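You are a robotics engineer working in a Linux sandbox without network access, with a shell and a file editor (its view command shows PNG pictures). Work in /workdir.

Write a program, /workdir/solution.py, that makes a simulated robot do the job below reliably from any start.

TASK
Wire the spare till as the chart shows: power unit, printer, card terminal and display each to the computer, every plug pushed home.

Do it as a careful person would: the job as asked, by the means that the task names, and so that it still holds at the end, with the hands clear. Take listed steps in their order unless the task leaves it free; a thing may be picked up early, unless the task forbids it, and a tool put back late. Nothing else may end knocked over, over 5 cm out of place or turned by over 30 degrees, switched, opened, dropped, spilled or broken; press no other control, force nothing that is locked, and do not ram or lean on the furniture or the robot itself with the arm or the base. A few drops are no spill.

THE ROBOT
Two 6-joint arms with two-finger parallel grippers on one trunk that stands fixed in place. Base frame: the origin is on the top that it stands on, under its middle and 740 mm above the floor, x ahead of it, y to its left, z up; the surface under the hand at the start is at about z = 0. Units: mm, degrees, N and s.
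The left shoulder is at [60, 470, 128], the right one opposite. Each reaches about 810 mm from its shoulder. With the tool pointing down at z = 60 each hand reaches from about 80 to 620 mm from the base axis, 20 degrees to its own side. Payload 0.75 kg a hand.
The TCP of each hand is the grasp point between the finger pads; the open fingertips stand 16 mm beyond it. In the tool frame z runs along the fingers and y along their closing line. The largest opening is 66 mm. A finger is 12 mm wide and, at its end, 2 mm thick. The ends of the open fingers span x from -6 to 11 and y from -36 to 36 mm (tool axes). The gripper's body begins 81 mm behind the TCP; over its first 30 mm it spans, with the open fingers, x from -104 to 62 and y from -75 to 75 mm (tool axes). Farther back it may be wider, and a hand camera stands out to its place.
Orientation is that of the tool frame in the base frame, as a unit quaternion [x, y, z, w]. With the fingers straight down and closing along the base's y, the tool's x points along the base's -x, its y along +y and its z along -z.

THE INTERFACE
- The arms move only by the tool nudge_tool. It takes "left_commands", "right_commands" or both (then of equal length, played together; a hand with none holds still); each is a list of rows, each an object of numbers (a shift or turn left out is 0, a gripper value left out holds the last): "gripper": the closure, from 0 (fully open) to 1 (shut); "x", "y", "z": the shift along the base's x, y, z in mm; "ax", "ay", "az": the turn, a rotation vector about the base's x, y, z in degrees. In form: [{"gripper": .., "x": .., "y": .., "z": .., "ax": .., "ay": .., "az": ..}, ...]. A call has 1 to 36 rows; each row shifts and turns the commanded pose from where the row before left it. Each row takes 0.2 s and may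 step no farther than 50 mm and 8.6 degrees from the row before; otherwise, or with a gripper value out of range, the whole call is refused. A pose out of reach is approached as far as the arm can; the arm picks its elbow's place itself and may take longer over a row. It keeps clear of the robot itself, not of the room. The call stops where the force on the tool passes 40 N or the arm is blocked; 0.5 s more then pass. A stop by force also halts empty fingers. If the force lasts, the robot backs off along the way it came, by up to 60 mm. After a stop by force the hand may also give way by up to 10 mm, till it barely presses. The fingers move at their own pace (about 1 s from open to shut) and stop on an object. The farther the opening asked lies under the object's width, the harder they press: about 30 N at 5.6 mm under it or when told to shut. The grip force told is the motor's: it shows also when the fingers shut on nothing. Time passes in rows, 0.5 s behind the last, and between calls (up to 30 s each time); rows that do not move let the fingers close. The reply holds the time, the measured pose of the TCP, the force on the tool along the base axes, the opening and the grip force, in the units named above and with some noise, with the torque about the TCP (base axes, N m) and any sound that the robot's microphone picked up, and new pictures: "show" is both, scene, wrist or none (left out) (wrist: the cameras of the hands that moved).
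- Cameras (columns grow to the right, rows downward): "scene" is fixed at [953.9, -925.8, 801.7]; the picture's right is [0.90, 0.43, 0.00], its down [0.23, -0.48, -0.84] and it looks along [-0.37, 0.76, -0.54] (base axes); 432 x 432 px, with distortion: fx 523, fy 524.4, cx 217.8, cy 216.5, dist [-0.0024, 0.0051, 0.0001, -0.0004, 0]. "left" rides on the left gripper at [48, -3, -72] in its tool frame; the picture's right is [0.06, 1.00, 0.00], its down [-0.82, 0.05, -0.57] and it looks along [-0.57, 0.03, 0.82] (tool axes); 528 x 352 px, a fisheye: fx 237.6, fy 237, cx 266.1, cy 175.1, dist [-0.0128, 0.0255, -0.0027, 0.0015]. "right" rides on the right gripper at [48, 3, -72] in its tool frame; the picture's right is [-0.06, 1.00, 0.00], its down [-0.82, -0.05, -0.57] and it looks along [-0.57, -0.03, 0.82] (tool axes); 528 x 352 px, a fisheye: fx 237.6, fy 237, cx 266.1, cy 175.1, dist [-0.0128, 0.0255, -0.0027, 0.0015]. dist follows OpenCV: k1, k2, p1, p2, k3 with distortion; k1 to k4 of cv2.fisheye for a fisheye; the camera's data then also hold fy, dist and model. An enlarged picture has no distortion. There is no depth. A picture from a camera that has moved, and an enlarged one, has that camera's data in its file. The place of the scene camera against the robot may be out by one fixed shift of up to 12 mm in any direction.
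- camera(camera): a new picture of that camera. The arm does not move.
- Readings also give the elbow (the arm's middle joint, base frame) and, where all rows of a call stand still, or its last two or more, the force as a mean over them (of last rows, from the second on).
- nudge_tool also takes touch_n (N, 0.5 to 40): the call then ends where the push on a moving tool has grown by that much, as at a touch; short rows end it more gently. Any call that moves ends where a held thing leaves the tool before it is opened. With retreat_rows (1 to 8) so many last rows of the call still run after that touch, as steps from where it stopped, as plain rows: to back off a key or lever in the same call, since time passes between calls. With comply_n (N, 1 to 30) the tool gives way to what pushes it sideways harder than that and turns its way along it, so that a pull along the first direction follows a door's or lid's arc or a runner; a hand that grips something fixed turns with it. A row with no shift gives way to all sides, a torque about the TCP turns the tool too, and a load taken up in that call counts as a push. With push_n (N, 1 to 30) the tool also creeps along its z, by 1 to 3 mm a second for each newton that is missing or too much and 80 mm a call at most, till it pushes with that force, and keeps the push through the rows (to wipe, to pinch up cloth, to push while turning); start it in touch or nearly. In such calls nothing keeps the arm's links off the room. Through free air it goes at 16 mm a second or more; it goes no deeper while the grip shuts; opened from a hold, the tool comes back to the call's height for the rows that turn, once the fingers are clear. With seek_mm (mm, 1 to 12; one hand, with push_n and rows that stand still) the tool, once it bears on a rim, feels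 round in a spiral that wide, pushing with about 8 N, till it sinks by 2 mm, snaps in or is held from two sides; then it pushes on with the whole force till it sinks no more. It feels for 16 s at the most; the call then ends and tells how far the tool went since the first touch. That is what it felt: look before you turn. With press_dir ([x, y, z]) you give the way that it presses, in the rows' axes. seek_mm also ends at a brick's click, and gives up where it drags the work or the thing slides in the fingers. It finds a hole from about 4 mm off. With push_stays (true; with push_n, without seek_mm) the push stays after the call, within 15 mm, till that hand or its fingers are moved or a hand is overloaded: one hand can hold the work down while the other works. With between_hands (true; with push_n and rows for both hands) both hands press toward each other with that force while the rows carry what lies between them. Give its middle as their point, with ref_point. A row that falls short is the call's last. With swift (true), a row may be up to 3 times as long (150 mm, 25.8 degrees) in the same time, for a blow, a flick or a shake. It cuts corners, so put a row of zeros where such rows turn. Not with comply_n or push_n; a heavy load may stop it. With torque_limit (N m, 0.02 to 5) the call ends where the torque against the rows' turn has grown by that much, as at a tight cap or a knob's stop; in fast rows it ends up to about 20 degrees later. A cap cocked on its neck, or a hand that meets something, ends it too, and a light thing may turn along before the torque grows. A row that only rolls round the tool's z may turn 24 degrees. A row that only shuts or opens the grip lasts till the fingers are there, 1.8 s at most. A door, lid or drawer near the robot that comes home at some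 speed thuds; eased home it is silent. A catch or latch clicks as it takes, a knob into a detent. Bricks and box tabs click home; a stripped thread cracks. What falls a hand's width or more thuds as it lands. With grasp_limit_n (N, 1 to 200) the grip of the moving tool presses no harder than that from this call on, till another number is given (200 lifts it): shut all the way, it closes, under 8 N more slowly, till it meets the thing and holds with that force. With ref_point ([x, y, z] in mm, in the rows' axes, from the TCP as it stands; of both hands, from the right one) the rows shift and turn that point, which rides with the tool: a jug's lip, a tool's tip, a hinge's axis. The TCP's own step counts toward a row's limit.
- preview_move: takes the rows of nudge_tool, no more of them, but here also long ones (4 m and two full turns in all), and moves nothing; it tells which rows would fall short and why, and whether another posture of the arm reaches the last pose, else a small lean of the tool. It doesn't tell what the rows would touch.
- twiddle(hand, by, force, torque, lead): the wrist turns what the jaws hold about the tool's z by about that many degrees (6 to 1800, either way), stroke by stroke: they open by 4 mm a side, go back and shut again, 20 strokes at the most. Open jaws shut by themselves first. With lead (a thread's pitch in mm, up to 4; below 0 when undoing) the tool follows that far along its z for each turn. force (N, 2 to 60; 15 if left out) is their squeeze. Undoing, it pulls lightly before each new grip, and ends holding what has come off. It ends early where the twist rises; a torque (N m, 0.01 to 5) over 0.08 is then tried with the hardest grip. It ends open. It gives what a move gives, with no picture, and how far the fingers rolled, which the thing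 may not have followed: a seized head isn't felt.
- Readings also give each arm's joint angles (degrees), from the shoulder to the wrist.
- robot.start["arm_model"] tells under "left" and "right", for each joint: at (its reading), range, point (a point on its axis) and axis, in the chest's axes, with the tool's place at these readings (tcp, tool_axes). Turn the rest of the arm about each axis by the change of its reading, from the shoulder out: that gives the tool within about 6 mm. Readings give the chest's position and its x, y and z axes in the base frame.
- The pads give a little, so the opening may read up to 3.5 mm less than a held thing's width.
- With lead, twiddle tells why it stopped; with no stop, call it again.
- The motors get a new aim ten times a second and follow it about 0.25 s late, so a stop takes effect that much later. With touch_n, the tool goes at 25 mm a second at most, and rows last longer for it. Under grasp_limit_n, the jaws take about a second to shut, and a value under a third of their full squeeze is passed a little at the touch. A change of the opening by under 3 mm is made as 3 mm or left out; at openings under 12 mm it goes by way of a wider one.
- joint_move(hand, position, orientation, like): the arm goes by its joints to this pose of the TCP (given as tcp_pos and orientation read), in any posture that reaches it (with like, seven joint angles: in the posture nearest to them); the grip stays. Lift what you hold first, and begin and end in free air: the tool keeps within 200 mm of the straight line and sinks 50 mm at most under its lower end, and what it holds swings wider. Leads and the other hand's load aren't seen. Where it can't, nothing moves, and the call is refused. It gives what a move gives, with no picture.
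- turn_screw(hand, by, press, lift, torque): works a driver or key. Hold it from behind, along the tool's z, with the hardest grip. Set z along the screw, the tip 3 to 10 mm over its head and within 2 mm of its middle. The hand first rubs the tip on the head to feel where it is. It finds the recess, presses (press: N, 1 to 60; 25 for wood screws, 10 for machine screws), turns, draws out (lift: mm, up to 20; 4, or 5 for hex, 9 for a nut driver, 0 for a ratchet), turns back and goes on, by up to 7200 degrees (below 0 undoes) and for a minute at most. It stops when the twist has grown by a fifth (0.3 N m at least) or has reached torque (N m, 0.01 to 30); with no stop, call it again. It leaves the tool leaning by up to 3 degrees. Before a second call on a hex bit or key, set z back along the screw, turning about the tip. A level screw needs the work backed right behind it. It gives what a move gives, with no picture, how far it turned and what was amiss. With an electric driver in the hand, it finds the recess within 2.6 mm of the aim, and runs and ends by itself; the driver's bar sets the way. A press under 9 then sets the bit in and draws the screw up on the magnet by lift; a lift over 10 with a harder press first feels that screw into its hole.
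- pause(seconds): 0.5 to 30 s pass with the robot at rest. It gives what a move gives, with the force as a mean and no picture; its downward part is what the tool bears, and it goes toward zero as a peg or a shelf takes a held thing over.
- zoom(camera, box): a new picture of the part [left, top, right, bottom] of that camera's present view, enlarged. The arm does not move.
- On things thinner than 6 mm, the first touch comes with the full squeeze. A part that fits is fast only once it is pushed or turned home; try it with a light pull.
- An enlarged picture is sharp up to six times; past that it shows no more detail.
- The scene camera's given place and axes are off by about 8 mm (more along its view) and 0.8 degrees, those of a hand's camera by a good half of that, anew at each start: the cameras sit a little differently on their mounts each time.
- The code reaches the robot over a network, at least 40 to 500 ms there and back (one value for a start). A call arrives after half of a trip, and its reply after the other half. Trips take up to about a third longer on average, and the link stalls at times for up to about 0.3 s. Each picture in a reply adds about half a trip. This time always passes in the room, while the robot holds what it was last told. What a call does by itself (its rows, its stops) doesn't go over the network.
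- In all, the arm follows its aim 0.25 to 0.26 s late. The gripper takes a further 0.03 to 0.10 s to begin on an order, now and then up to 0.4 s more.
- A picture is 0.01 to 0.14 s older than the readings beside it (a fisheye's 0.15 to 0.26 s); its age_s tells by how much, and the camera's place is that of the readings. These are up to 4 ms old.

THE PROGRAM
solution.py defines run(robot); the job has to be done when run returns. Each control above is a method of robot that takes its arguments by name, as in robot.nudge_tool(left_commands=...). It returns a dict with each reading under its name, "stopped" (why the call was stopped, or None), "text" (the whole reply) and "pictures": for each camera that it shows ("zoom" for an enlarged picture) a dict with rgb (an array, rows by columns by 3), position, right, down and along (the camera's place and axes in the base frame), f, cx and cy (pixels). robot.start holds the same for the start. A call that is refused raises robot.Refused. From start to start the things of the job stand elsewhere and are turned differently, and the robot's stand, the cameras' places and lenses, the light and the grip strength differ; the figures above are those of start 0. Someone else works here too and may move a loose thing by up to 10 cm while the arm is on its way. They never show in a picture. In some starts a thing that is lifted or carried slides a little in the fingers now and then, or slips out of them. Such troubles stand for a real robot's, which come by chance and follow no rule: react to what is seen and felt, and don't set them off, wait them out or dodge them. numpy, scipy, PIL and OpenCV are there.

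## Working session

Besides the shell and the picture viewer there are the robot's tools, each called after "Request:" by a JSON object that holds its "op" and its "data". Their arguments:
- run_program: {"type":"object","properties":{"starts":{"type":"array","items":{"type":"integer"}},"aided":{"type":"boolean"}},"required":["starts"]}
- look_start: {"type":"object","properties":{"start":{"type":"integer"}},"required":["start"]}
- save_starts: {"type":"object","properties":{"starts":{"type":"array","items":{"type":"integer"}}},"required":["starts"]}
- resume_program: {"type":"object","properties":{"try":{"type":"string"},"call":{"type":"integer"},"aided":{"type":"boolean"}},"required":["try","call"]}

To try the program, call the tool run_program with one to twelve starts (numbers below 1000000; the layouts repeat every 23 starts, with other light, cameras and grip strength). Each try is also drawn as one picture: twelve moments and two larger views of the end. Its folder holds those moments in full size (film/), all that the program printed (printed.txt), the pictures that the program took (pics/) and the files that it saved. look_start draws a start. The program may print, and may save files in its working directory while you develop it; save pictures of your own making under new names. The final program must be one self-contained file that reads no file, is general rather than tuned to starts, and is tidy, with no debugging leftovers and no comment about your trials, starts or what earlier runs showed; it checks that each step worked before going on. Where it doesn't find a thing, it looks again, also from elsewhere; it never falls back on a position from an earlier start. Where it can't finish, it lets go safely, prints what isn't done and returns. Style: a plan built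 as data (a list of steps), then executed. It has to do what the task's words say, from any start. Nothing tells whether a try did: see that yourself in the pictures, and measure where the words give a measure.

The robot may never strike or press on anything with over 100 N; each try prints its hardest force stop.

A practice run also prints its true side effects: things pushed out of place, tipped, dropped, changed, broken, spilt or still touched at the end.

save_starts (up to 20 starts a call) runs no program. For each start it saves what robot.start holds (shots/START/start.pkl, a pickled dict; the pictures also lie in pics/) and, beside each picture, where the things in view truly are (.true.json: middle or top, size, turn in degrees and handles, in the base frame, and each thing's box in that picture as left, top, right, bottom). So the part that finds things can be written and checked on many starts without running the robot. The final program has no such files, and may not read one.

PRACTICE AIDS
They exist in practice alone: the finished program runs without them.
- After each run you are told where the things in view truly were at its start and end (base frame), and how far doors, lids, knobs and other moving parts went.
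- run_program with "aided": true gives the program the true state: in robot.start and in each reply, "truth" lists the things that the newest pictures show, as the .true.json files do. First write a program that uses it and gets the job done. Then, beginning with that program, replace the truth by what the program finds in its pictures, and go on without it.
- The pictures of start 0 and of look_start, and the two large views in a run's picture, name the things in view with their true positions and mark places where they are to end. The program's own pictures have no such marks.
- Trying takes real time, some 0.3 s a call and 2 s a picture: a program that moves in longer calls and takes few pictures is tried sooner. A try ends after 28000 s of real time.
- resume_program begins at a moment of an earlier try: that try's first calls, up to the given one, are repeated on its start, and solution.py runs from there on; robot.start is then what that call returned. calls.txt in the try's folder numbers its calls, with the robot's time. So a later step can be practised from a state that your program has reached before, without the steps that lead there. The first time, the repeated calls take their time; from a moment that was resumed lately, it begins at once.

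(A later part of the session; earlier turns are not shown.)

View /workdir/v/s0.png

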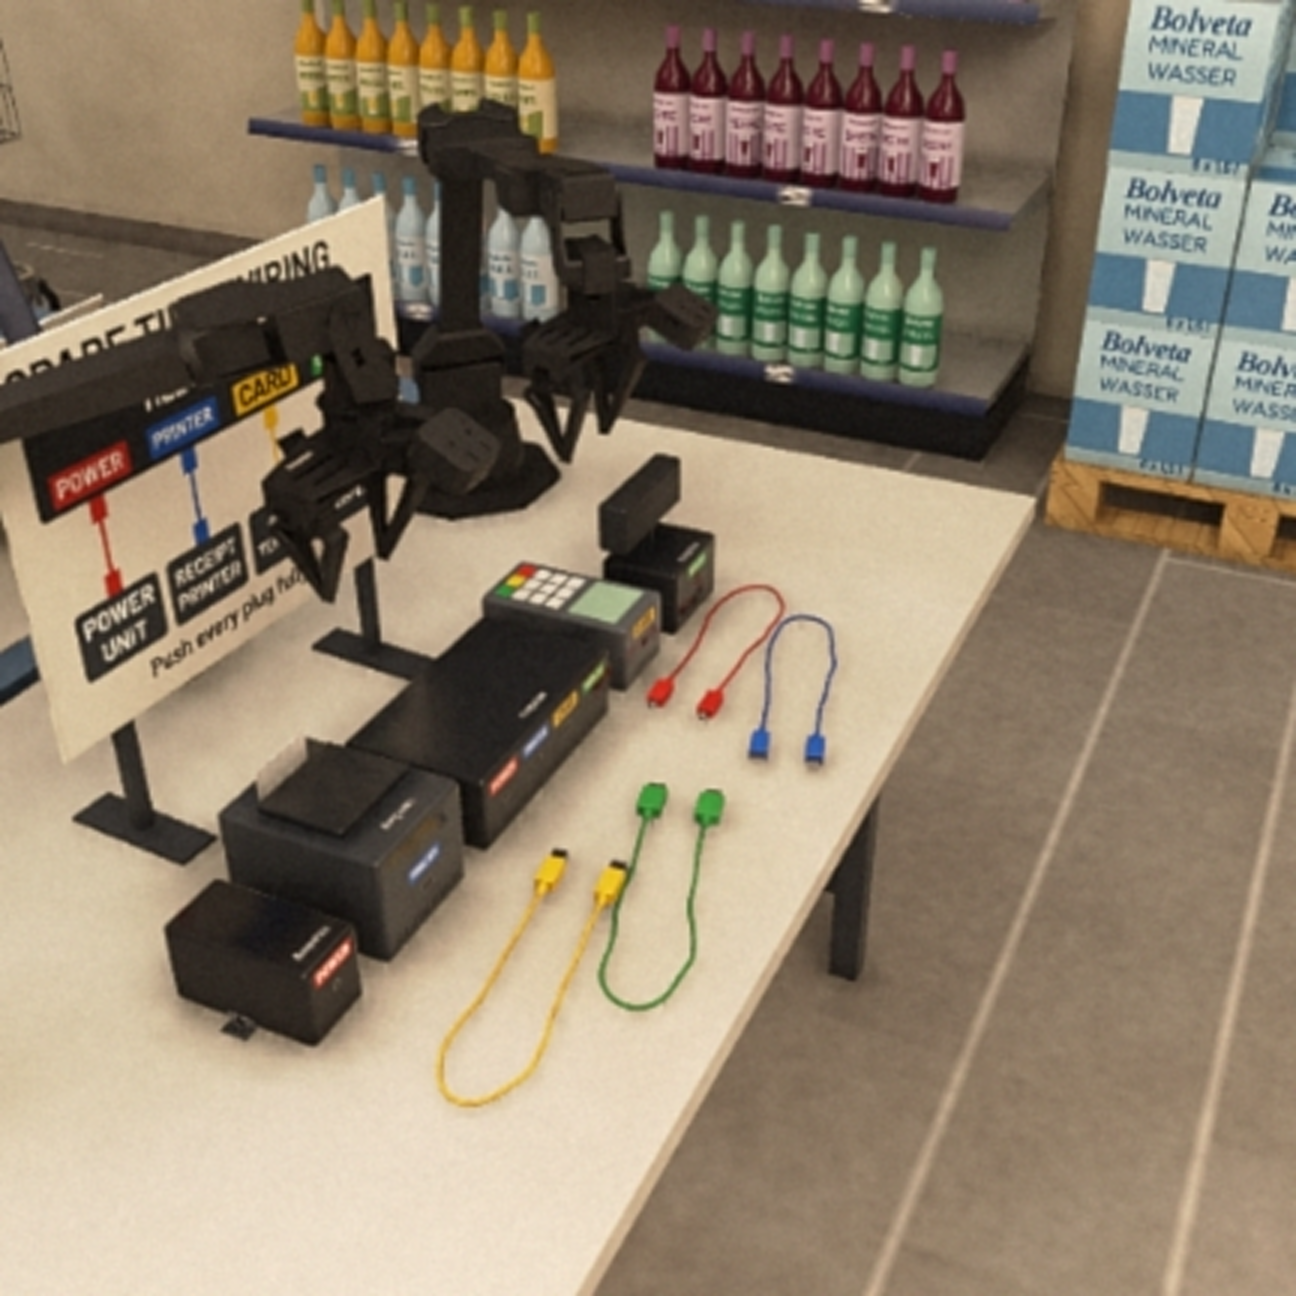

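View /workdir/v/sc0.png

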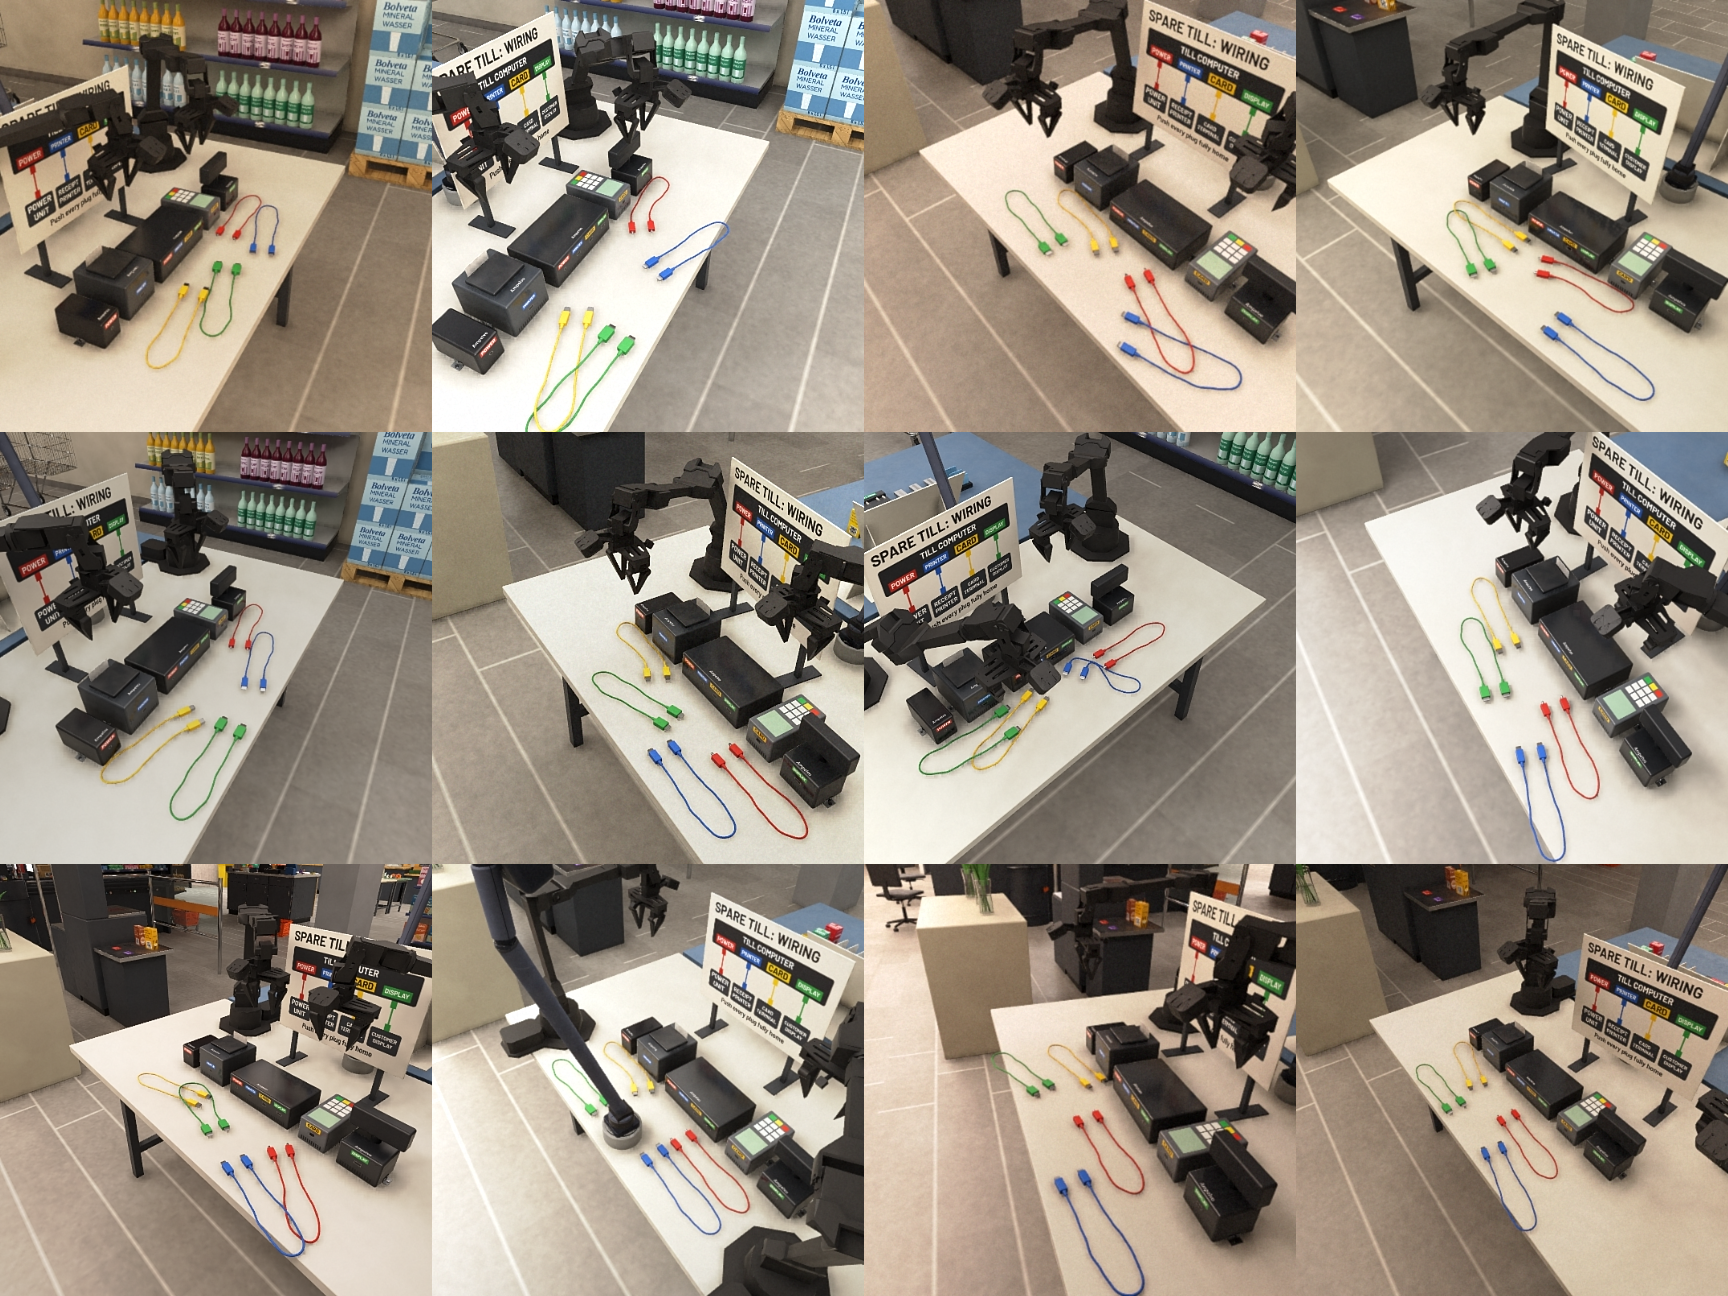

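View /workdir/v/sc1.png

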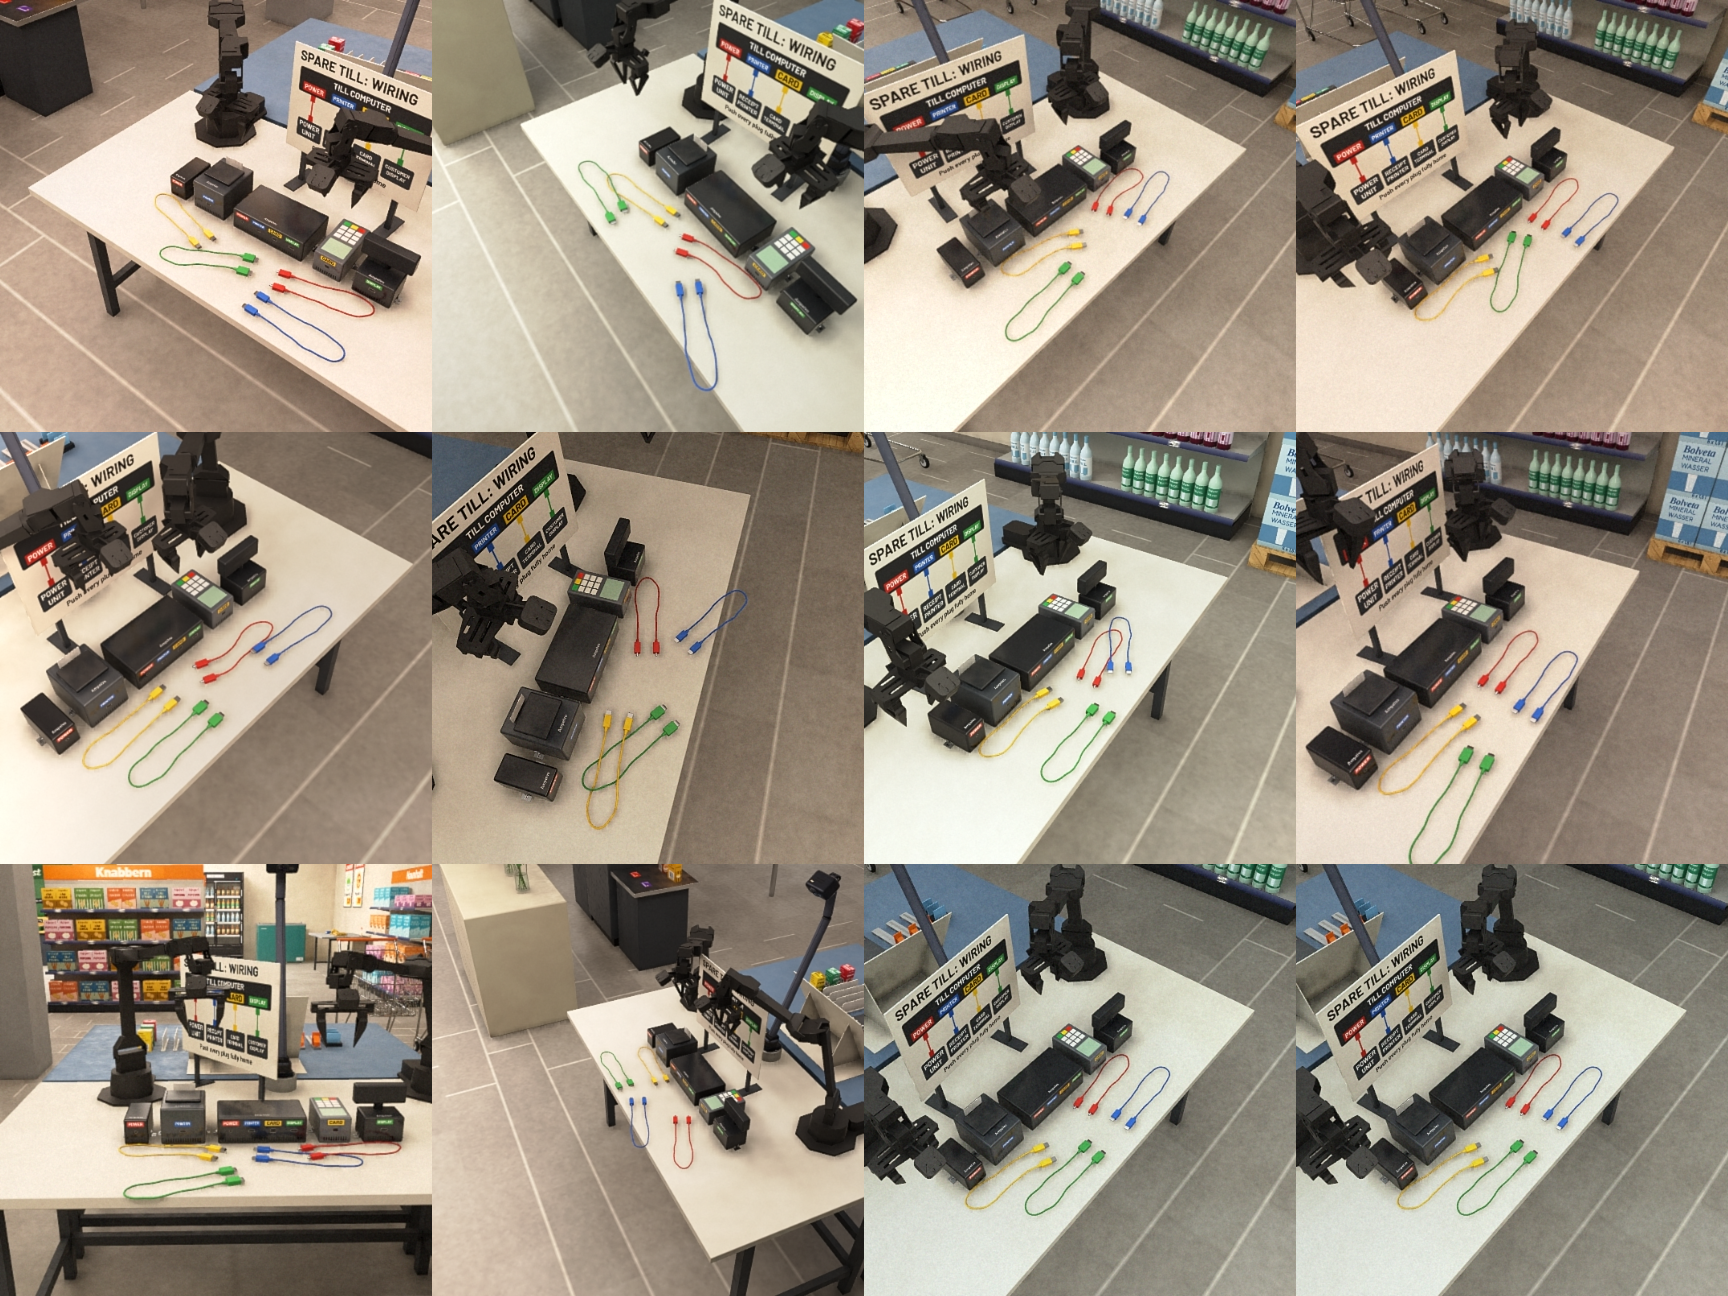

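```bash
cd /workdir && python3 -c "
import pickle,json,numpy as np
for i in range(23):
    d=pickle.load(open(f'shots/{i}/start.pkl','rb'))
    T={}
    for c in ['scene','left','right']:
        for t in json.load(open(f'shots/{i}/pics/000_{c}.true.json'))['things']:
            T[(t['name'],tuple(t.get('centre',t.get('top',[]))))]=t
    p=d['pictures']['scene']
    print(i,'cam',p['position'],p['f'],'L',d['left_tcp_pos'],'R',d['right_tcp_pos'],d['arm_model']['left']['point'][1],d['chest position'])
    print('    ',' | '.join(f\"{k[0].replace(' plug','')} {[int(x) for x in k[1]]} {t.get('yaw')}\" for k,t in T.items() if 'lead' not in k[0]))
"
```

```text
0 cam [ 953.9 -925.8  801.7] 523.0 L [379.5, 173.7, 239.1] R [335.6, -109.1, 238.3] [60.0, 470.0, 0.0] [-0.0, -0.1, 128.1]
     red [504, 152, 6] -177.0 | red [456, 149, 6] -177.0 | blue [614, 124, 6] -164.0 | blue [567, 111, 6] -164.0 | yellow [531, -108, 6] 8.0 | yellow [484, -114, 6] 8.0 | green [563, 11, 6] 13.0 | green [517, 0, 6] 13.0 | wiring chart [169, -50, 210] 86.0
1 cam [ 893.1 -632.6  753.7] 444.6 L [458.2, 147.7, 237.2] R [316.4, -155.3, 238.8] [60.0, 470.0, 0.0] [0.2, -0.1, 128.0]
     red [515, 109, 6] -147.0 | red [475, 82, 6] -147.0 | blue [617, -18, 6] 158.0 | blue [572, -1, 6] 158.0 | yellow [526, -197, 6] 20.0 | yellow [483, -219, 6] 20.0 | green [626, -220, 6] -7.0 | green [579, -215, 6] -5.0 | wiring chart [150, 80, 210] 92.0
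2 cam [953.6 356.1 817. ] 416.3 L [324.2, 137.2, 238.9] R [505.1, -326.6, 238.4] [60.0, 470.0, 0.0] [0.1, -0.1, 128.1]
     red [523, 16, 6] 158.0 | red [478, 34, 6] 159.0 | blue [639, 128, 6] -163.0 | blue [584, 84, 6] -160.0 | yellow [515, -111, 6] -30.0 | yellow [474, -88, 6] -30.0 | green [610, -189, 6] -6.0 | green [562, -184, 6] -6.0 | wiring chart [142, -141, 210] 89.0
3 cam [1086.3  339.2  842. ] 446.1 L [395.2, 469.4, 202.9] R [395.1, -470.9, 203.5] [60.0, 470.0, 0.0] [0.0, -0.1, 128.0]
     red [511, -83, 6] -153.0 | red [468, -105, 6] -153.0 | blue [626, 34, 6] -179.0 | blue [578, 33, 6] -179.0 | yellow [499, -207, 6] -5.0 | yellow [452, -205, 6] 0.0 | green [619, -219, 6] -26.0 | green [578, -198, 6] -19.0 | wiring chart [173, -184, 210] 77.0
4 cam [ 843.4 -642.3  683.8] 356.8 L [333.6, 113.4, 238.0] R [344.9, -235.1, 239.1] [60.0, 470.0, 0.0] [0.0, -0.1, 128.2]
     red [519, 116, 6] -160.0 | red [474, 100, 6] -160.0 | blue [623, -11, 6] -159.0 | blue [578, -28, 6] -159.0 | yellow [535, -208, 6] -29.0 | yellow [493, -184, 6] -29.0 | green [636, -176, 6] 2.0 | green [588, -177, 6] 2.0 | wiring chart [127, -69, 210] 92.0
5 cam [1054.5  719.4  965.6] 577.2 L [336.1, 105.3, 237.7] R [511.8, -266.0, 237.7] [60.0, 470.0, 0.0] [0.0, 0.0, 128.1]
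     red [512, 111, 6] -178.0 | red [464, 109, 6] -178.0 | blue [619, 35, 6] 180.0 | blue [571, 36, 6] 180.0 | yellow [502, -194, 6] -25.0 | yellow [459, -174, 6] -25.0 | green [559, -39, 6] 19.0 | green [514, -55, 6] 19.0 | wiring chart [176, -150, 210] 84.0
6 cam [1072.  -597.4 1053.2] 504.4 L [275.3, 84.7, 274.2] R [524.8, -242.2, 237.0] [60.0, 470.0, 0.0] [-0.1, -0.1, 127.8]
     red [478, 93, 6] 175.0 | red [430, 97, 6] 175.0 | blue [452, 21, 6] -152.0 | blue [410, -2, 6] -152.0 | yellow [454, -131, 6] 15.0 | yellow [408, -142, 6] 14.0 | green [470, -242, 6] -1.0 | green [402, -221, 6] 0.0 | wiring chart [140, -137, 210] 96.0
7 cam [ 880.2  531.6 1159.7] 558.4 L [343.2, 76.8, 237.8] R [408.2, -274.3, 239.0] [60.0, 470.0, 0.0] [0.1, -0.0, 128.0]
     red [517, 38, 6] 169.0 | red [470, 47, 6] 169.0 | blue [625, 111, 6] 163.0 | blue [579, 125, 6] 163.0 | yellow [531, -175, 6] -8.0 | yellow [483, -168, 6] -8.0 | green [620, -71, 6] -16.0 | green [574, -58, 6] -16.0 | wiring chart [174, -137, 210] 97.0
8 cam [1011.3  465.1  609.1] 355.8 L [340.2, 91.7, 237.5] R [314.4, -159.9, 238.8] [60.0, 470.0, 0.0] [0.0, 0.0, 127.9]
     red [518, 92, 6] 151.0 | red [479, 113, 6] 144.0 | blue [629, 61, 6] 167.0 | blue [582, 74, 6] 164.0 | yellow [541, -181, 6] 16.0 | yellow [495, -194, 6] 16.0 | green [583, -71, 6] -16.0 | green [537, -58, 6] -16.0 | wiring chart [135, -19, 210] 88.0
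9 cam [-282.9 -531.7  844.5] 397.5 L [396.0, 470.4, 254.8] R [270.3, -319.5, 260.7] [60.0, 470.0, 0.0] [0.0, -0.1, 128.0]
     red [91, -107, 6] 0.0 | red [139, -107, 6] 0.0 | blue [5, -104, 6] 0.0 | blue [53, -104, 6] 0.0 | yellow [105, 108, 6] 157.0 | yellow [150, 89, 6] 157.0 | green [-31, 113, 6] -175.0 | green [17, 117, 6] -175.0 | wiring chart [472, 43, 210] -88.0
10 cam [739.4 608.4 586.8] 393.8 L [335.3, 107.2, 237.8] R [394.8, -469.2, 202.7] [60.0, 470.0, 0.0] [-0.0, -0.0, 128.0]
     red [547, -52, 6] -174.0 | red [499, -58, 6] -174.0 | blue [630, 116, 6] -172.0 | blue [582, 110, 6] -172.0 | yellow [487, -193, 6] 15.0 | yellow [440, -205, 6] 15.0 | green [623, -199, 6] 23.0 | green [579, -218, 6] 23.0 | wiring chart [168, -125, 210] 88.0
11 cam [896.7 558.9 812.7] 361.6 L [396.6, 470.3, 285.0] R [300.4, -185.4, 291.4] [60.0, 470.0, 0.0] [0.0, 0.0, 128.1]
     red [536, -18, 6] 176.0 | red [488, -14, 6] 176.0 | blue [634, 52, 6] 168.0 | blue [587, 62, 6] 168.0 | yellow [535, -201, 6] -16.0 | yellow [489, -188, 6] -16.0 | green [641, -152, 6] 2.0 | green [593, -154, 6] 2.0 | wiring chart [149, 76, 210] 95.0
12 cam [1239.4  455.6  991.1] 511.7 L [403.2, 105.6, 237.2] R [348.2, -230.1, 239.0] [60.0, 470.0, 0.0] [0.0, 0.1, 128.1]
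     red [532, 62, 6] -165.0 | red [486, 50, 6] -165.0 | blue [627, 49, 6] 179.0 | blue [579, 49, 6] 179.0 | yellow [541, -199, 6] -16.0 | yellow [494, -186, 6] -16.0 | green [543, -38, 6] 17.0 | green [497, -53, 6] 17.0 | wiring chart [154, 30, 210] 82.0
13 cam [867.7 334.  863.4] 379.2 L [343.3, 79.8, 238.2] R [394.8, -469.9, 202.8] [60.0, 470.0, 0.0] [-0.1, 0.1, 127.8]
     red [526, -32, 6] -146.0 | red [487, -59, 6] -146.0 | blue [595, 48, 6] 152.0 | blue [553, 71, 6] 152.0 | yellow [516, -146, 6] 13.0 | yellow [468, -155, 6] 14.0 | green [621, -235, 6] -7.0 | green [573, -250, 6] -12.0 | wiring chart [150, -180, 210] 96.0
14 cam [ 902.1 -415.7  846.6] 342.1 L [318.5, 151.5, 238.8] R [441.1, -193.7, 237.4] [60.0, 470.0, 0.0] [-0.1, -0.1, 128.0]
     red [513, 122, 6] -153.0 | red [470, 100, 6] -153.0 | blue [606, 165, 6] -167.0 | blue [559, 154, 6] -167.0 | yellow [533, -41, 6] -35.0 | yellow [494, -14, 6] -35.0 | green [607, -114, 6] 5.0 | green [559, -118, 6] 5.0 | wiring chart [148, -89, 210] 87.0
15 cam [ 888.3 -549.4  821.1] 344.2 L [346.9, 65.3, 238.3] R [395.2, -470.0, 202.6] [60.0, 470.0, 0.0] [-0.0, -0.0, 128.1]
     red [523, -2, 6] -175.0 | red [476, -6, 6] -175.0 | blue [636, 13, 6] 178.0 | blue [588, 15, 6] 178.0 | yellow [503, -233, 6] -30.0 | yellow [461, -209, 6] -30.0 | green [519, -85, 6] 23.0 | green [475, -104, 6] 23.0 | wiring chart [168, -184, 210] 89.0
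16 cam [1009.1 -503.2 1104.1] 549.1 L [334.2, 111.4, 238.4] R [274.9, -86.7, 286.0] [60.0, 470.0, 0.0] [0.0, 0.1, 128.1]
     red [474, 25, 6] 157.0 | red [430, 44, 6] 157.0 | blue [547, 171, 6] 174.0 | blue [499, 176, 6] 174.0 | yellow [459, -87, 6] 0.0 | yellow [411, -88, 6] 0.0 | green [562, -49, 6] 0.0 | green [514, -49, 6] 0.0 | wiring chart [139, 6, 210] 92.0
17 cam [ 676.9 -461.   950.7] 421.2 L [397.1, 469.4, 289.5] R [308.2, -172.8, 291.6] [60.0, 470.0, 0.0] [0.1, -0.0, 127.9]
     red [533, 29, 6] -164.0 | red [487, 16, 6] -164.0 | blue [629, 58, 6] 151.0 | blue [587, 81, 6] 151.0 | yellow [526, -181, 6] 3.0 | yellow [477, -188, 6] 10.0 | green [622, -165, 6] -34.0 | green [583, -137, 6] -33.0 | wiring chart [184, 61, 210] 75.0
18 cam [1024.8 -902.6  961.4] 518.8 L [344.8, 70.8, 237.6] R [395.3, -469.7, 203.2] [60.0, 470.0, 0.0] [0.2, 0.2, 128.0]
     red [552, -36, 6] -169.0 | red [501, -33, 6] -165.0 | blue [596, 58, 6] -150.0 | blue [554, 34, 6] -151.0 | yellow [501, -161, 6] -20.0 | yellow [456, -145, 6] -20.0 | green [640, -130, 6] -1.0 | green [592, -129, 6] -1.0 | wiring chart [146, -140, 210] 94.0
19 cam [ 886.3 -704.6  765.2] 421.0 L [349.2, 49.5, 237.7] R [296.4, -294.9, 354.7] [60.0, 470.0, 0.0] [-0.1, 0.0, 128.0]
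     red [531, -128, 6] -179.0 | red [483, -129, 6] -179.0 | blue [644, -156, 6] 177.0 | blue [596, -154, 6] 177.0 | yellow [525, -250, 6] -15.0 | yellow [479, -238, 6] -15.0 | green [611, -319, 6] 7.0 | green [563, -325, 6] 7.0 | wiring chart [191, -36, 210] 95.0
20 cam [1619.8 -221.7  573.7] 534.6 L [336.2, 105.5, 238.1] R [335.5, -249.2, 272.0] [60.0, 470.0, 0.0] [0.1, 0.1, 127.9]
     red [508, 20, 6] -162.0 | red [463, 5, 6] -162.0 | blue [518, -108, 6] 171.0 | blue [470, -100, 6] 171.0 | yellow [507, -236, 6] -25.0 | yellow [463, -215, 6] -25.0 | green [621, -180, 6] 16.0 | green [575, -193, 6] 16.0 | wiring chart [83, -176, 210] 39.0
21 cam [1194.9 1528.  1470.1] 577.2 L [320.8, 149.3, 324.0] R [330.9, -122.3, 283.3] [60.0, 470.0, 0.0] [0.0, 0.2, 128.0]
     red [522, 198, 6] 156.0 | red [478, 218, 6] 156.0 | blue [631, 44, 6] 160.0 | blue [586, 60, 6] 160.0 | yellow [503, -31, 6] -5.0 | yellow [456, -27, 6] -5.0 | green [642, -62, 6] 0.0 | green [594, -62, 6] 0.0 | wiring chart [213, 13, 210] 94.0
22 cam [1020.3 -645.6 1172.7] 507.0 L [274.7, 86.1, 277.3] R [394.8, -470.3, 202.8] [60.0, 470.0, 0.0] [0.1, -0.0, 127.9]
     red [509, -1, 6] -171.0 | red [461, -9, 6] -171.0 | blue [617, 28, 6] -177.0 | blue [569, 26, 6] -177.0 | yellow [520, -208, 6] -25.0 | yellow [476, -188, 6] -25.0 | green [614, -113, 6] -3.0 | green [566, -110, 6] -3.0 | wiring chart [158, -108, 210] 98.0
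```

```bash
cd /workdir && cat > solution.py <<'EOF'
import os, time, pickle
import numpy as np
def run(robot):
    print(os.getcwd(), [a for a in dir(robot) if not a.startswith('_')])
    out=[]
    for box in ([115,215,187,287],[150,215,222,287],[205,220,277,292],[245,220,317,292],[295,215,367,287],[345,200,417,272],[190,260,262,332],[245,260,317,332],[110,100,410,400]):
        t=time.time()
        r=robot.zoom(camera='scene',box=box)
        p=r['pictures']['zoom']
        print(time.time()-t, r['text'], {k:(v if k!='rgb' else v.shape) for k,v in p.items()}, r.keys())
        out.append(r)
    print(r.get('truth'))
    pickle.dump(out,open('z.pkl','wb'))
EOF
```

```text
(no output)
```

Request:
{"op": "run_program", "data": {"starts": [20], "aided": true}}

```text
start 20: the program ran to its end; ended at 4 s after 9 calls; force stops 0; side effects: none; picture: runs/004_start20/film.png
truly, at the start (base frame, mm): red lead middle [462.0, 139.0, 3.0]; red plug middle [508.0, 20.0, 6.0], turned -162.0 degrees; red plug middle [463.0, 5.0, 6.0], turned -162.0 degrees; blue lead middle [515.0, 24.0, 3.0]; blue plug middle [518.0, -108.0, 6.0], turned 171.0 degrees; blue plug middle [470.0, -100.0, 6.0], turned 171.0 degrees; yellow lead middle [458.0, -353.0, 3.0]; yellow plug middle [507.0, -236.0, 6.0], turned -25.0 degrees; yellow plug middle [463.0, -215.0, 6.0], turned -25.0 degrees; green lead middle [635.0, -311.0, 3.0]; green plug middle [621.0, -180.0, 6.0], turned 16.0 degrees; green plug middle [575.0, -193.0, 6.0], turned 16.0 degrees; wiring chart middle [83.0, -176.0, 210.0], turned 39.0 degrees
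truly, at the end (base frame, mm): red lead middle [462.0, 139.0, 3.0]; red plug middle [508.0, 20.0, 6.0], turned -162.0 degrees; red plug middle [463.0, 5.0, 6.0], turned -162.0 degrees; blue lead middle [515.0, 24.0, 3.0]; blue plug middle [518.0, -108.0, 6.0], turned 171.0 degrees; blue plug middle [470.0, -100.0, 6.0], turned 171.0 degrees; yellow lead middle [458.0, -353.0, 3.0]; yellow plug middle [507.0, -236.0, 6.0], turned -25.0 degrees; yellow plug middle [463.0, -215.0, 6.0], turned -25.0 degrees; green lead middle [635.0, -311.0, 3.0]; green plug middle [621.0, -180.0, 6.0], turned 16.0 degrees; green plug middle [575.0, -193.0, 6.0], turned 16.0 degrees; wiring chart middle [83.0, -176.0, 210.0], turned 39.0 degrees
, 'f': 3208.9, 'cx': -163.5, 'cy': -259.9, 'age_s': 0.105, 'rgb': (432, 432, 3)} dict_keys(['stopped', 'text', '6.00 times; it has an f, cx and cy of its own', 'truth', 'pictures'])
0.6541571617126465 1.44 times; it has an f, cx and cy of its own {'position': array([1619.8, -221.7,  573.7]), 'right': array([0.0085, 1.    , 0.    ]), 'down': array([ 0.3239, -0.0028, -0.9461]), 'along': array([-0.9461,  0.0081, -0.3239]), 'f': 769.3, 'cx': 155.1, 'cy': 167.8, 'age_s': 0.071, 'rgb': (432, 432, 3)} dict_keys(['stopped', 'text', '1.44 times; it has an f, cx and cy of its own', 'truth', 'pictures'])
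[{'name': 'red lead', 'centre': [462.0, 139.0, 3.0], 'corners': [[501.0, 41.0, 6.0], [465.0, 229.0, 2.0], [437.0, 227.0, 2.0], [456.0, 26.0, 6.0]], 'top_z': 6.0}, {'name': 'red plug', 'centre': [508.0, 20.0, 6.0], 'size': [16.0, 12.0, 50.0], 'yaw': -162.0, 'tilt': 90, 'foot_top_z': [0.0, 12.0]}, {'name': 'red plug', 'centre': [463.0, 5.0, 6.0], 'size': [16.0, 12.0, 50.0], 'yaw': -162.0, 'tilt': 90, 'foot_top_z': [0.0, 12.0]}, {'name': 'blue lead', 'centre': [515.0, 24.0, 3.0], 'corners': [[546.0, 112.0, 2.0], [514.0, 117.0, 2.0], [474.0, -78.0, 6.0], [521.0, -86.0, 6.0]], 'top_z': 6.0}, {'name': 'blue plug', 'centre': [518.0, -108.0, 6.0], 'size': [16.0, 12.0, 49.0], 'yaw': 171.0, 'tilt': 90, 'foot_top_z': [0.0, 12.0]}, {'name': 'blue plug', 'centre': [470.0, -100.0, 6.0], 'size': [16.0, 12.0, 49.0], 'yaw': 171.0, 'tilt': 90, 'foot_top_z': [0.0, 12.0]}, {'name': 'yellow lead', 'centre': [458.0, -353.0, 3.0], 'corners': [[496.0, -258.0, 6.0], [453.0, -237.0, 6.0], [435.0, -442.0, 2.0], [471.0, -438.0, 2.0]], 'top_z': 6.0}, {'name': 'yellow plug', 'centre': [507.0, -236.0, 6.0], 'size': [16.0, 12.0, 53.0], 'yaw': -25.0, 'tilt': 90, 'foot_top_z': [0.0, 12.0]}, {'name': 'yellow plug', 'centre': [463.0, -215.0, 6.0], 'size': [16.0, 12.0, 53.0], 'yaw': -25.0, 'tilt': 90, 'foot_top_z': [0.0, 12.0]}, {'name': 'green lead', 'centre': [635.0, -311.0, 3.0], 'corners': [[675.0, -394.0, 2.0], [627.0, -201.0, 6.0], [581.0, -215.0, 6.0], [641.0, -401.0, 2.0]], 'top_z': 6.0}, {'name': 'green plug', 'centre': [621.0, -180.0, 6.0], 'size': [21.0, 12.0, 49.0], 'yaw': 16.0, 'tilt': 90, 'foot_top_z': [0.0, 12.0]}, {'name': 'green plug', 'centre': [575.0, -193.0, 6.0], 'size': [21.0, 12.0, 49.0], 'yaw': 16.0, 'tilt': 90, 'foot_top_z': [0.0, 12.0]}, {'name': 'wiring chart', 'centre': [83.0, -176.0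, 210.0], 'size': [430.0, 120.0, 420.0], 'yaw': 39.0, 'tilt': 0, 'foot_top_z': [0.0, 420.0]}]
```

```bash
cd /workdir && ls -R runs/004_start20 | head -70; head -c 700 runs/004_start20/printed.txt; cat runs/004_start20/calls.txt; python3 -c "
import pickle,cv2,numpy as np
o=pickle.load(open('runs/004_start20/z.pkl','rb'))
ims=[r['pictures']['zoom']['rgb'][:,:,::-1] for r in o]
cv2.imwrite('v/a.png',np.vstack([np.hstack(ims[r*3:r*3+3]) for r in range(3)]))
"
```

```text
runs/004_start20:
calls.txt
film
film.png
pics
printed.txt
solution.py
z.pkl

runs/004_start20/film:
00_0s.png
01_0s.png
02_0s.png
03_0s.png
04_0s.png
05_0s.png
06_4s.png
07_4s.png
08_4s.png
09_4s.png
10_4s.png
11_4s.png

runs/004_start20/pics:
000_left.json
000_left.png
000_right.json
000_right.png
000_scene.json
000_scene.png
001_zoom.json
001_zoom.png
002_zoom.json
002_zoom.png
003_zoom.json
003_zoom.png
004_zoom.json
004_zoom.png
005_zoom.json
005_zoom.png
006_zoom.json
006_zoom.png
007_zoom.json
007_zoom.png
008_zoom.json
008_zoom.png
009_zoom.json
009_zoom.png
/workdir/runs/004_start20 ['Refused', 'start']
0.48549914360046387 6.00 times; it has an f, cx and cy of its own {'position': array([1619.8, -221.7,  573.7]), 'right': array([0.0085, 1.    , 0.    ]), 'down': array([ 0.3239, -0.0028, -0.9461]), 'along': array([-0.9461,  0.0081, -0.3239]), 'f': 3205.3, 'cx': 616.4, 'cy': 9.7, 'age_s': 0.044, 'rgb': (432, 432, 3)} dict_keys(['stopped', 'text', '6.00 times; it has an f, cx and cy of its own', 'truth', 'pictures'])
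0.4889087677001953 6.00 times; it has an f, cx and cy of its own {'position': array([1619.8, -221.7,  573.7]), 'right': array([0.0085, 1.    , 0.    ]), 'down': array([ 0.3239, -0.0028, -0.9461]), 'along': array([-0.9461,  0.0081, -0.1 0.2 s zoom
2 0.6 s zoom
3 1.1 s zoom
4 1.5 s zoom
5 2.0 s zoom
6 2.5 s zoom
7 3.0 s zoom
8 3.4 s zoom
9 3.9 s zoom
```

View /workdir/v/a.png

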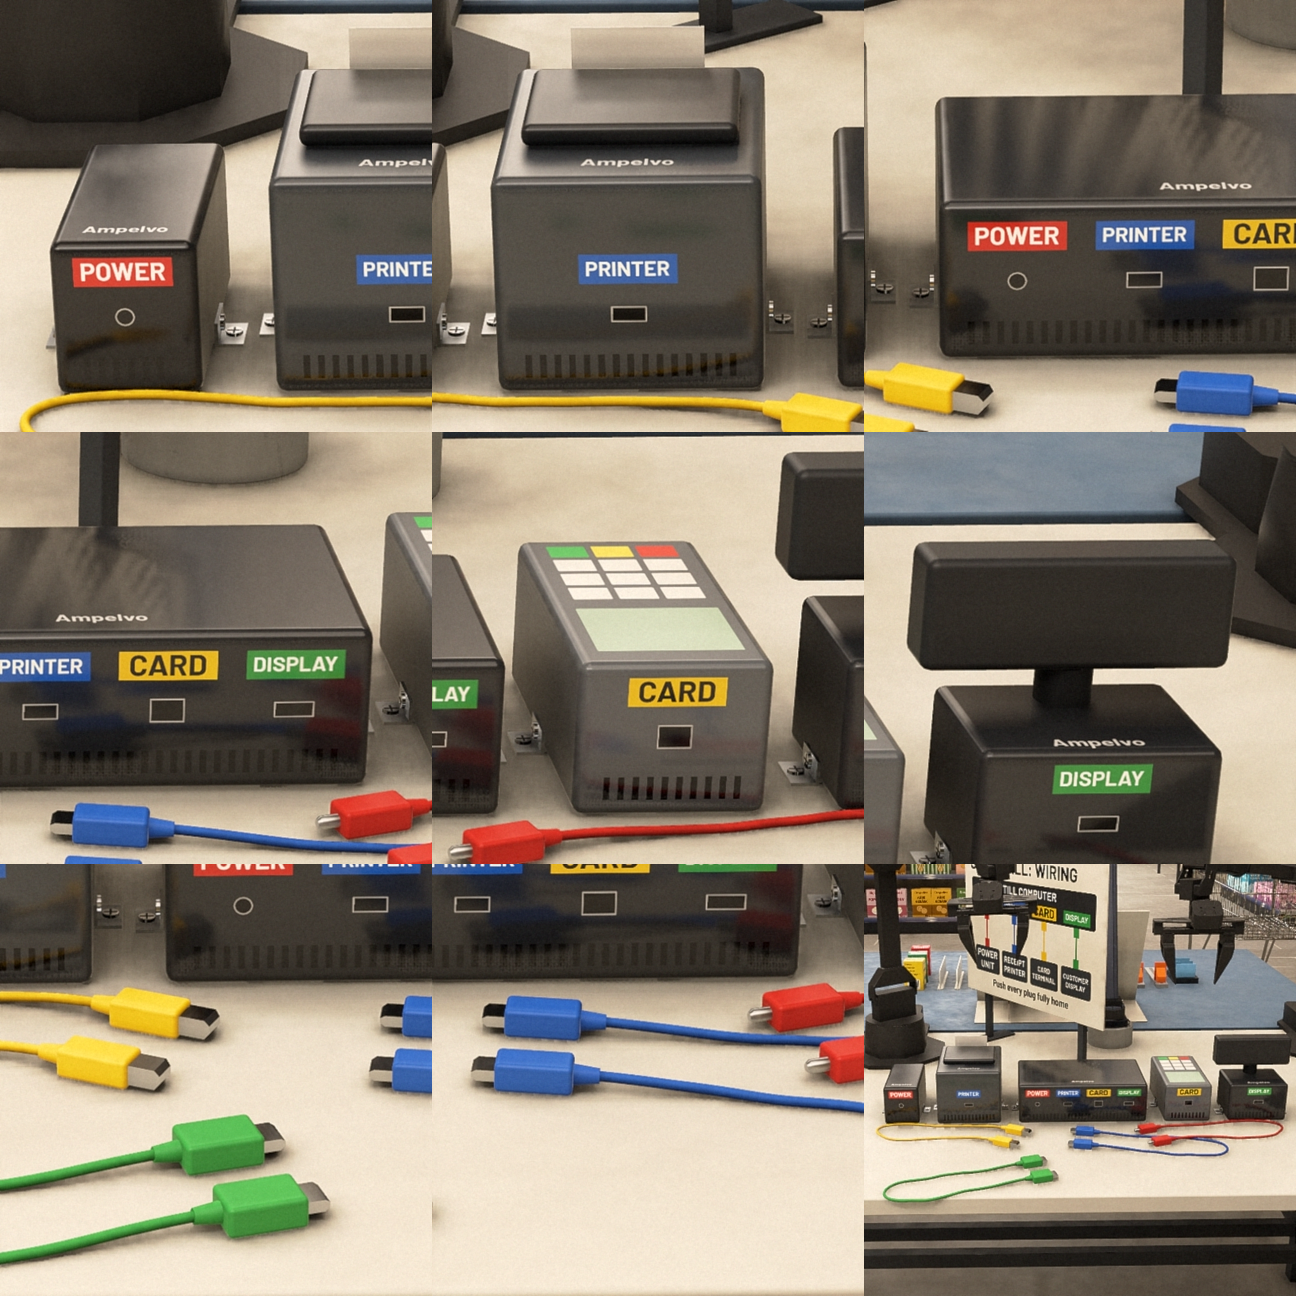

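```bash
cd /workdir && mkdir -p dev && cat > dev/u.py <<'EOF'
import pickle,json,cv2,numpy as np
from scipy.spatial.transform import Rotation as Rot
np.set_printoptions(precision=2,suppress=True,linewidth=170)
def start(i): return pickle.load(open(f'/workdir/shots/{i}/start.pkl','rb'))
def truth(i):
    T={}
    for c in ['scene','left','right']:
        for t in json.load(open(f'/workdir/shots/{i}/pics/000_{c}.true.json'))['things']:
            T[(t['name'],tuple(t.get('centre',t.get('top',[]))))]=t
    return list(T.values())
def ray(p,u,v):
    d=np.array([(u-p['cx'])/p['f'],(v-p['cy'])/p.get('fy',p['f']),1.0])
    return np.array([p['right'],p['down'],p['along']]).T@d
def hit(p,u,v,ax,val):
    d=ray(p,u,v); return p['position']+d*(val-p['position'][ax])/d[ax]
def grid(ims,n,fn,s=1):
    h=max(i.shape[0] for i in ims); w=max(i.shape[1] for i in ims)
    ims=[cv2.copyMakeBorder(np.ascontiguousarray(i),0,h-i.shape[0],0,w-i.shape[1],cv2.BORDER_CONSTANT) for i in ims]
    while len(ims)%n: ims.append(np.zeros_like(ims[0]))
    g=np.vstack([np.hstack(ims[r:r+n]) for r in range(0,len(ims),n)])
    if s!=1: g=cv2.resize(g,None,fx=s,fy=s,interpolation=cv2.INTER_AREA if s<1 else cv2.INTER_CUBIC)
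    cv2.imwrite(fn,g[:,:,::-1])
EOF
cd dev && python3 -c "
from u import *
o=[r['pictures']['zoom'] for r in pickle.load(open('../runs/004_start20/z.pkl','rb'))]
def H(U,V,ax,val):
    k=int(V//432)*3+int(U//432); return hit(o[k],U%432,V%432,ax,val)
print('blue plug',H(535,1018,2,6),H(525,1072,2,6))
for n,U,V in [('pu',60,390),('pu',203,390),('pr',500,390),('pr',762,390),('pc',941,356),('pc',363,781),('ct',572,811),('ct',760,808)]: print(n,H(U,V,2,0))
for n,x,pts in [('pu',H(130,390,2,0)[0],[(51,245),(203,245),(73,258),(173,287),(125,317)]),('pr',H(630,390,2,0)[0],[(491,183),(764,183),(579,255),(678,283),(628,314)]),('pc',H(1100,353,2,0)[0],[(934,204),(967,222),(1066,250),(1017,281),(1096,220),(1144,280),(1271,278)]),
  ('pc',H(200,783,2,0)[0],[(372,630),(40,711),(167,710),(293,709),(247,650),(345,678)]),('ct',H(670,810,2,0)[0],[(580,668),(773,665),(674,737)])]:
    for U,V in pts: print(n,H(U,V,0,x))
print('backs',H(95,145,2,62),H(525,69,2,85),H(940,98,2,62),H(520,543,2,62))
"

```

```text
blue plug [ 469.44 -106.12    6.  ] [ 515.76 -113.99    6.  ]
pu [ 423.94 -439.81    0.  ]
pu [ 424.44 -381.13    0.  ]
pr [ 424.49 -350.38    0.  ]
pr [ 425.4  -242.97    0.  ]
pc [ 421.99 -211.24    0.  ]
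pc [417.19   6.06   0.  ]
ct [417.76  37.84   0.  ]
ct [415.56 116.25   0.  ]
pu [ 424.18 -439.77   64.62]
pu [ 424.18 -378.47   64.4 ]
pu [ 424.18 -431.22   58.89]
pu [ 424.18 -391.4    45.97]
pu [ 424.18 -411.51   32.74]
pr [ 424.94 -350.81   91.58]
pr [ 424.94 -241.46   91.2 ]
pr [ 424.94 -316.4    60.14]
pr [ 424.94 -276.64   47.68]
pr [ 424.94 -297.18   34.04]
pc [ 419.71 -214.06   66.71]
pc [ 419.71 -200.67   58.75]
pc [ 419.71 -160.32   46.23]
pc [ 419.71 -180.17   32.52]
pc [ 419.71 -148.31   59.44]
pc [ 419.71 -128.27   32.77]
pc [419.71 -76.35  33.46]
pc [418.52   5.88  68.05]
pc [ 418.52 -128.18   32.68]
pc [418.52 -76.2   32.93]
pc [418.52 -24.61  33.18]
pc [418.52 -44.54  59.44]
pc [418.52  -4.    46.9 ]
ct [417.15  37.33  63.78]
ct [417.15 115.98  64.82]
ct [417.15  77.87  32.96]
backs [ 306.49 -439.25   62.  ] [ 273.07 -350.15   85.  ] [ 287.85 -210.52   62.  ] [268.63  38.42  62.  ]
```

```bash
cd /workdir && df -h . && cat > solution.py <<'EOF'
import os, time, pickle
import numpy as np
def run(robot):
    out=[]
    for j in range(4):
        for i in range(4):
            r=robot.zoom(camera='scene',box=[108*i,108*j,108*i+108,108*j+108])
            out.append(r['pictures']['zoom'])
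    pickle.dump(out,open('z.pkl','wb'))
EOF
```

```text
Filesystem      Size  Used Avail Use% Mounted on
/dev/vda        252G  1.4G   80G   2% /
```

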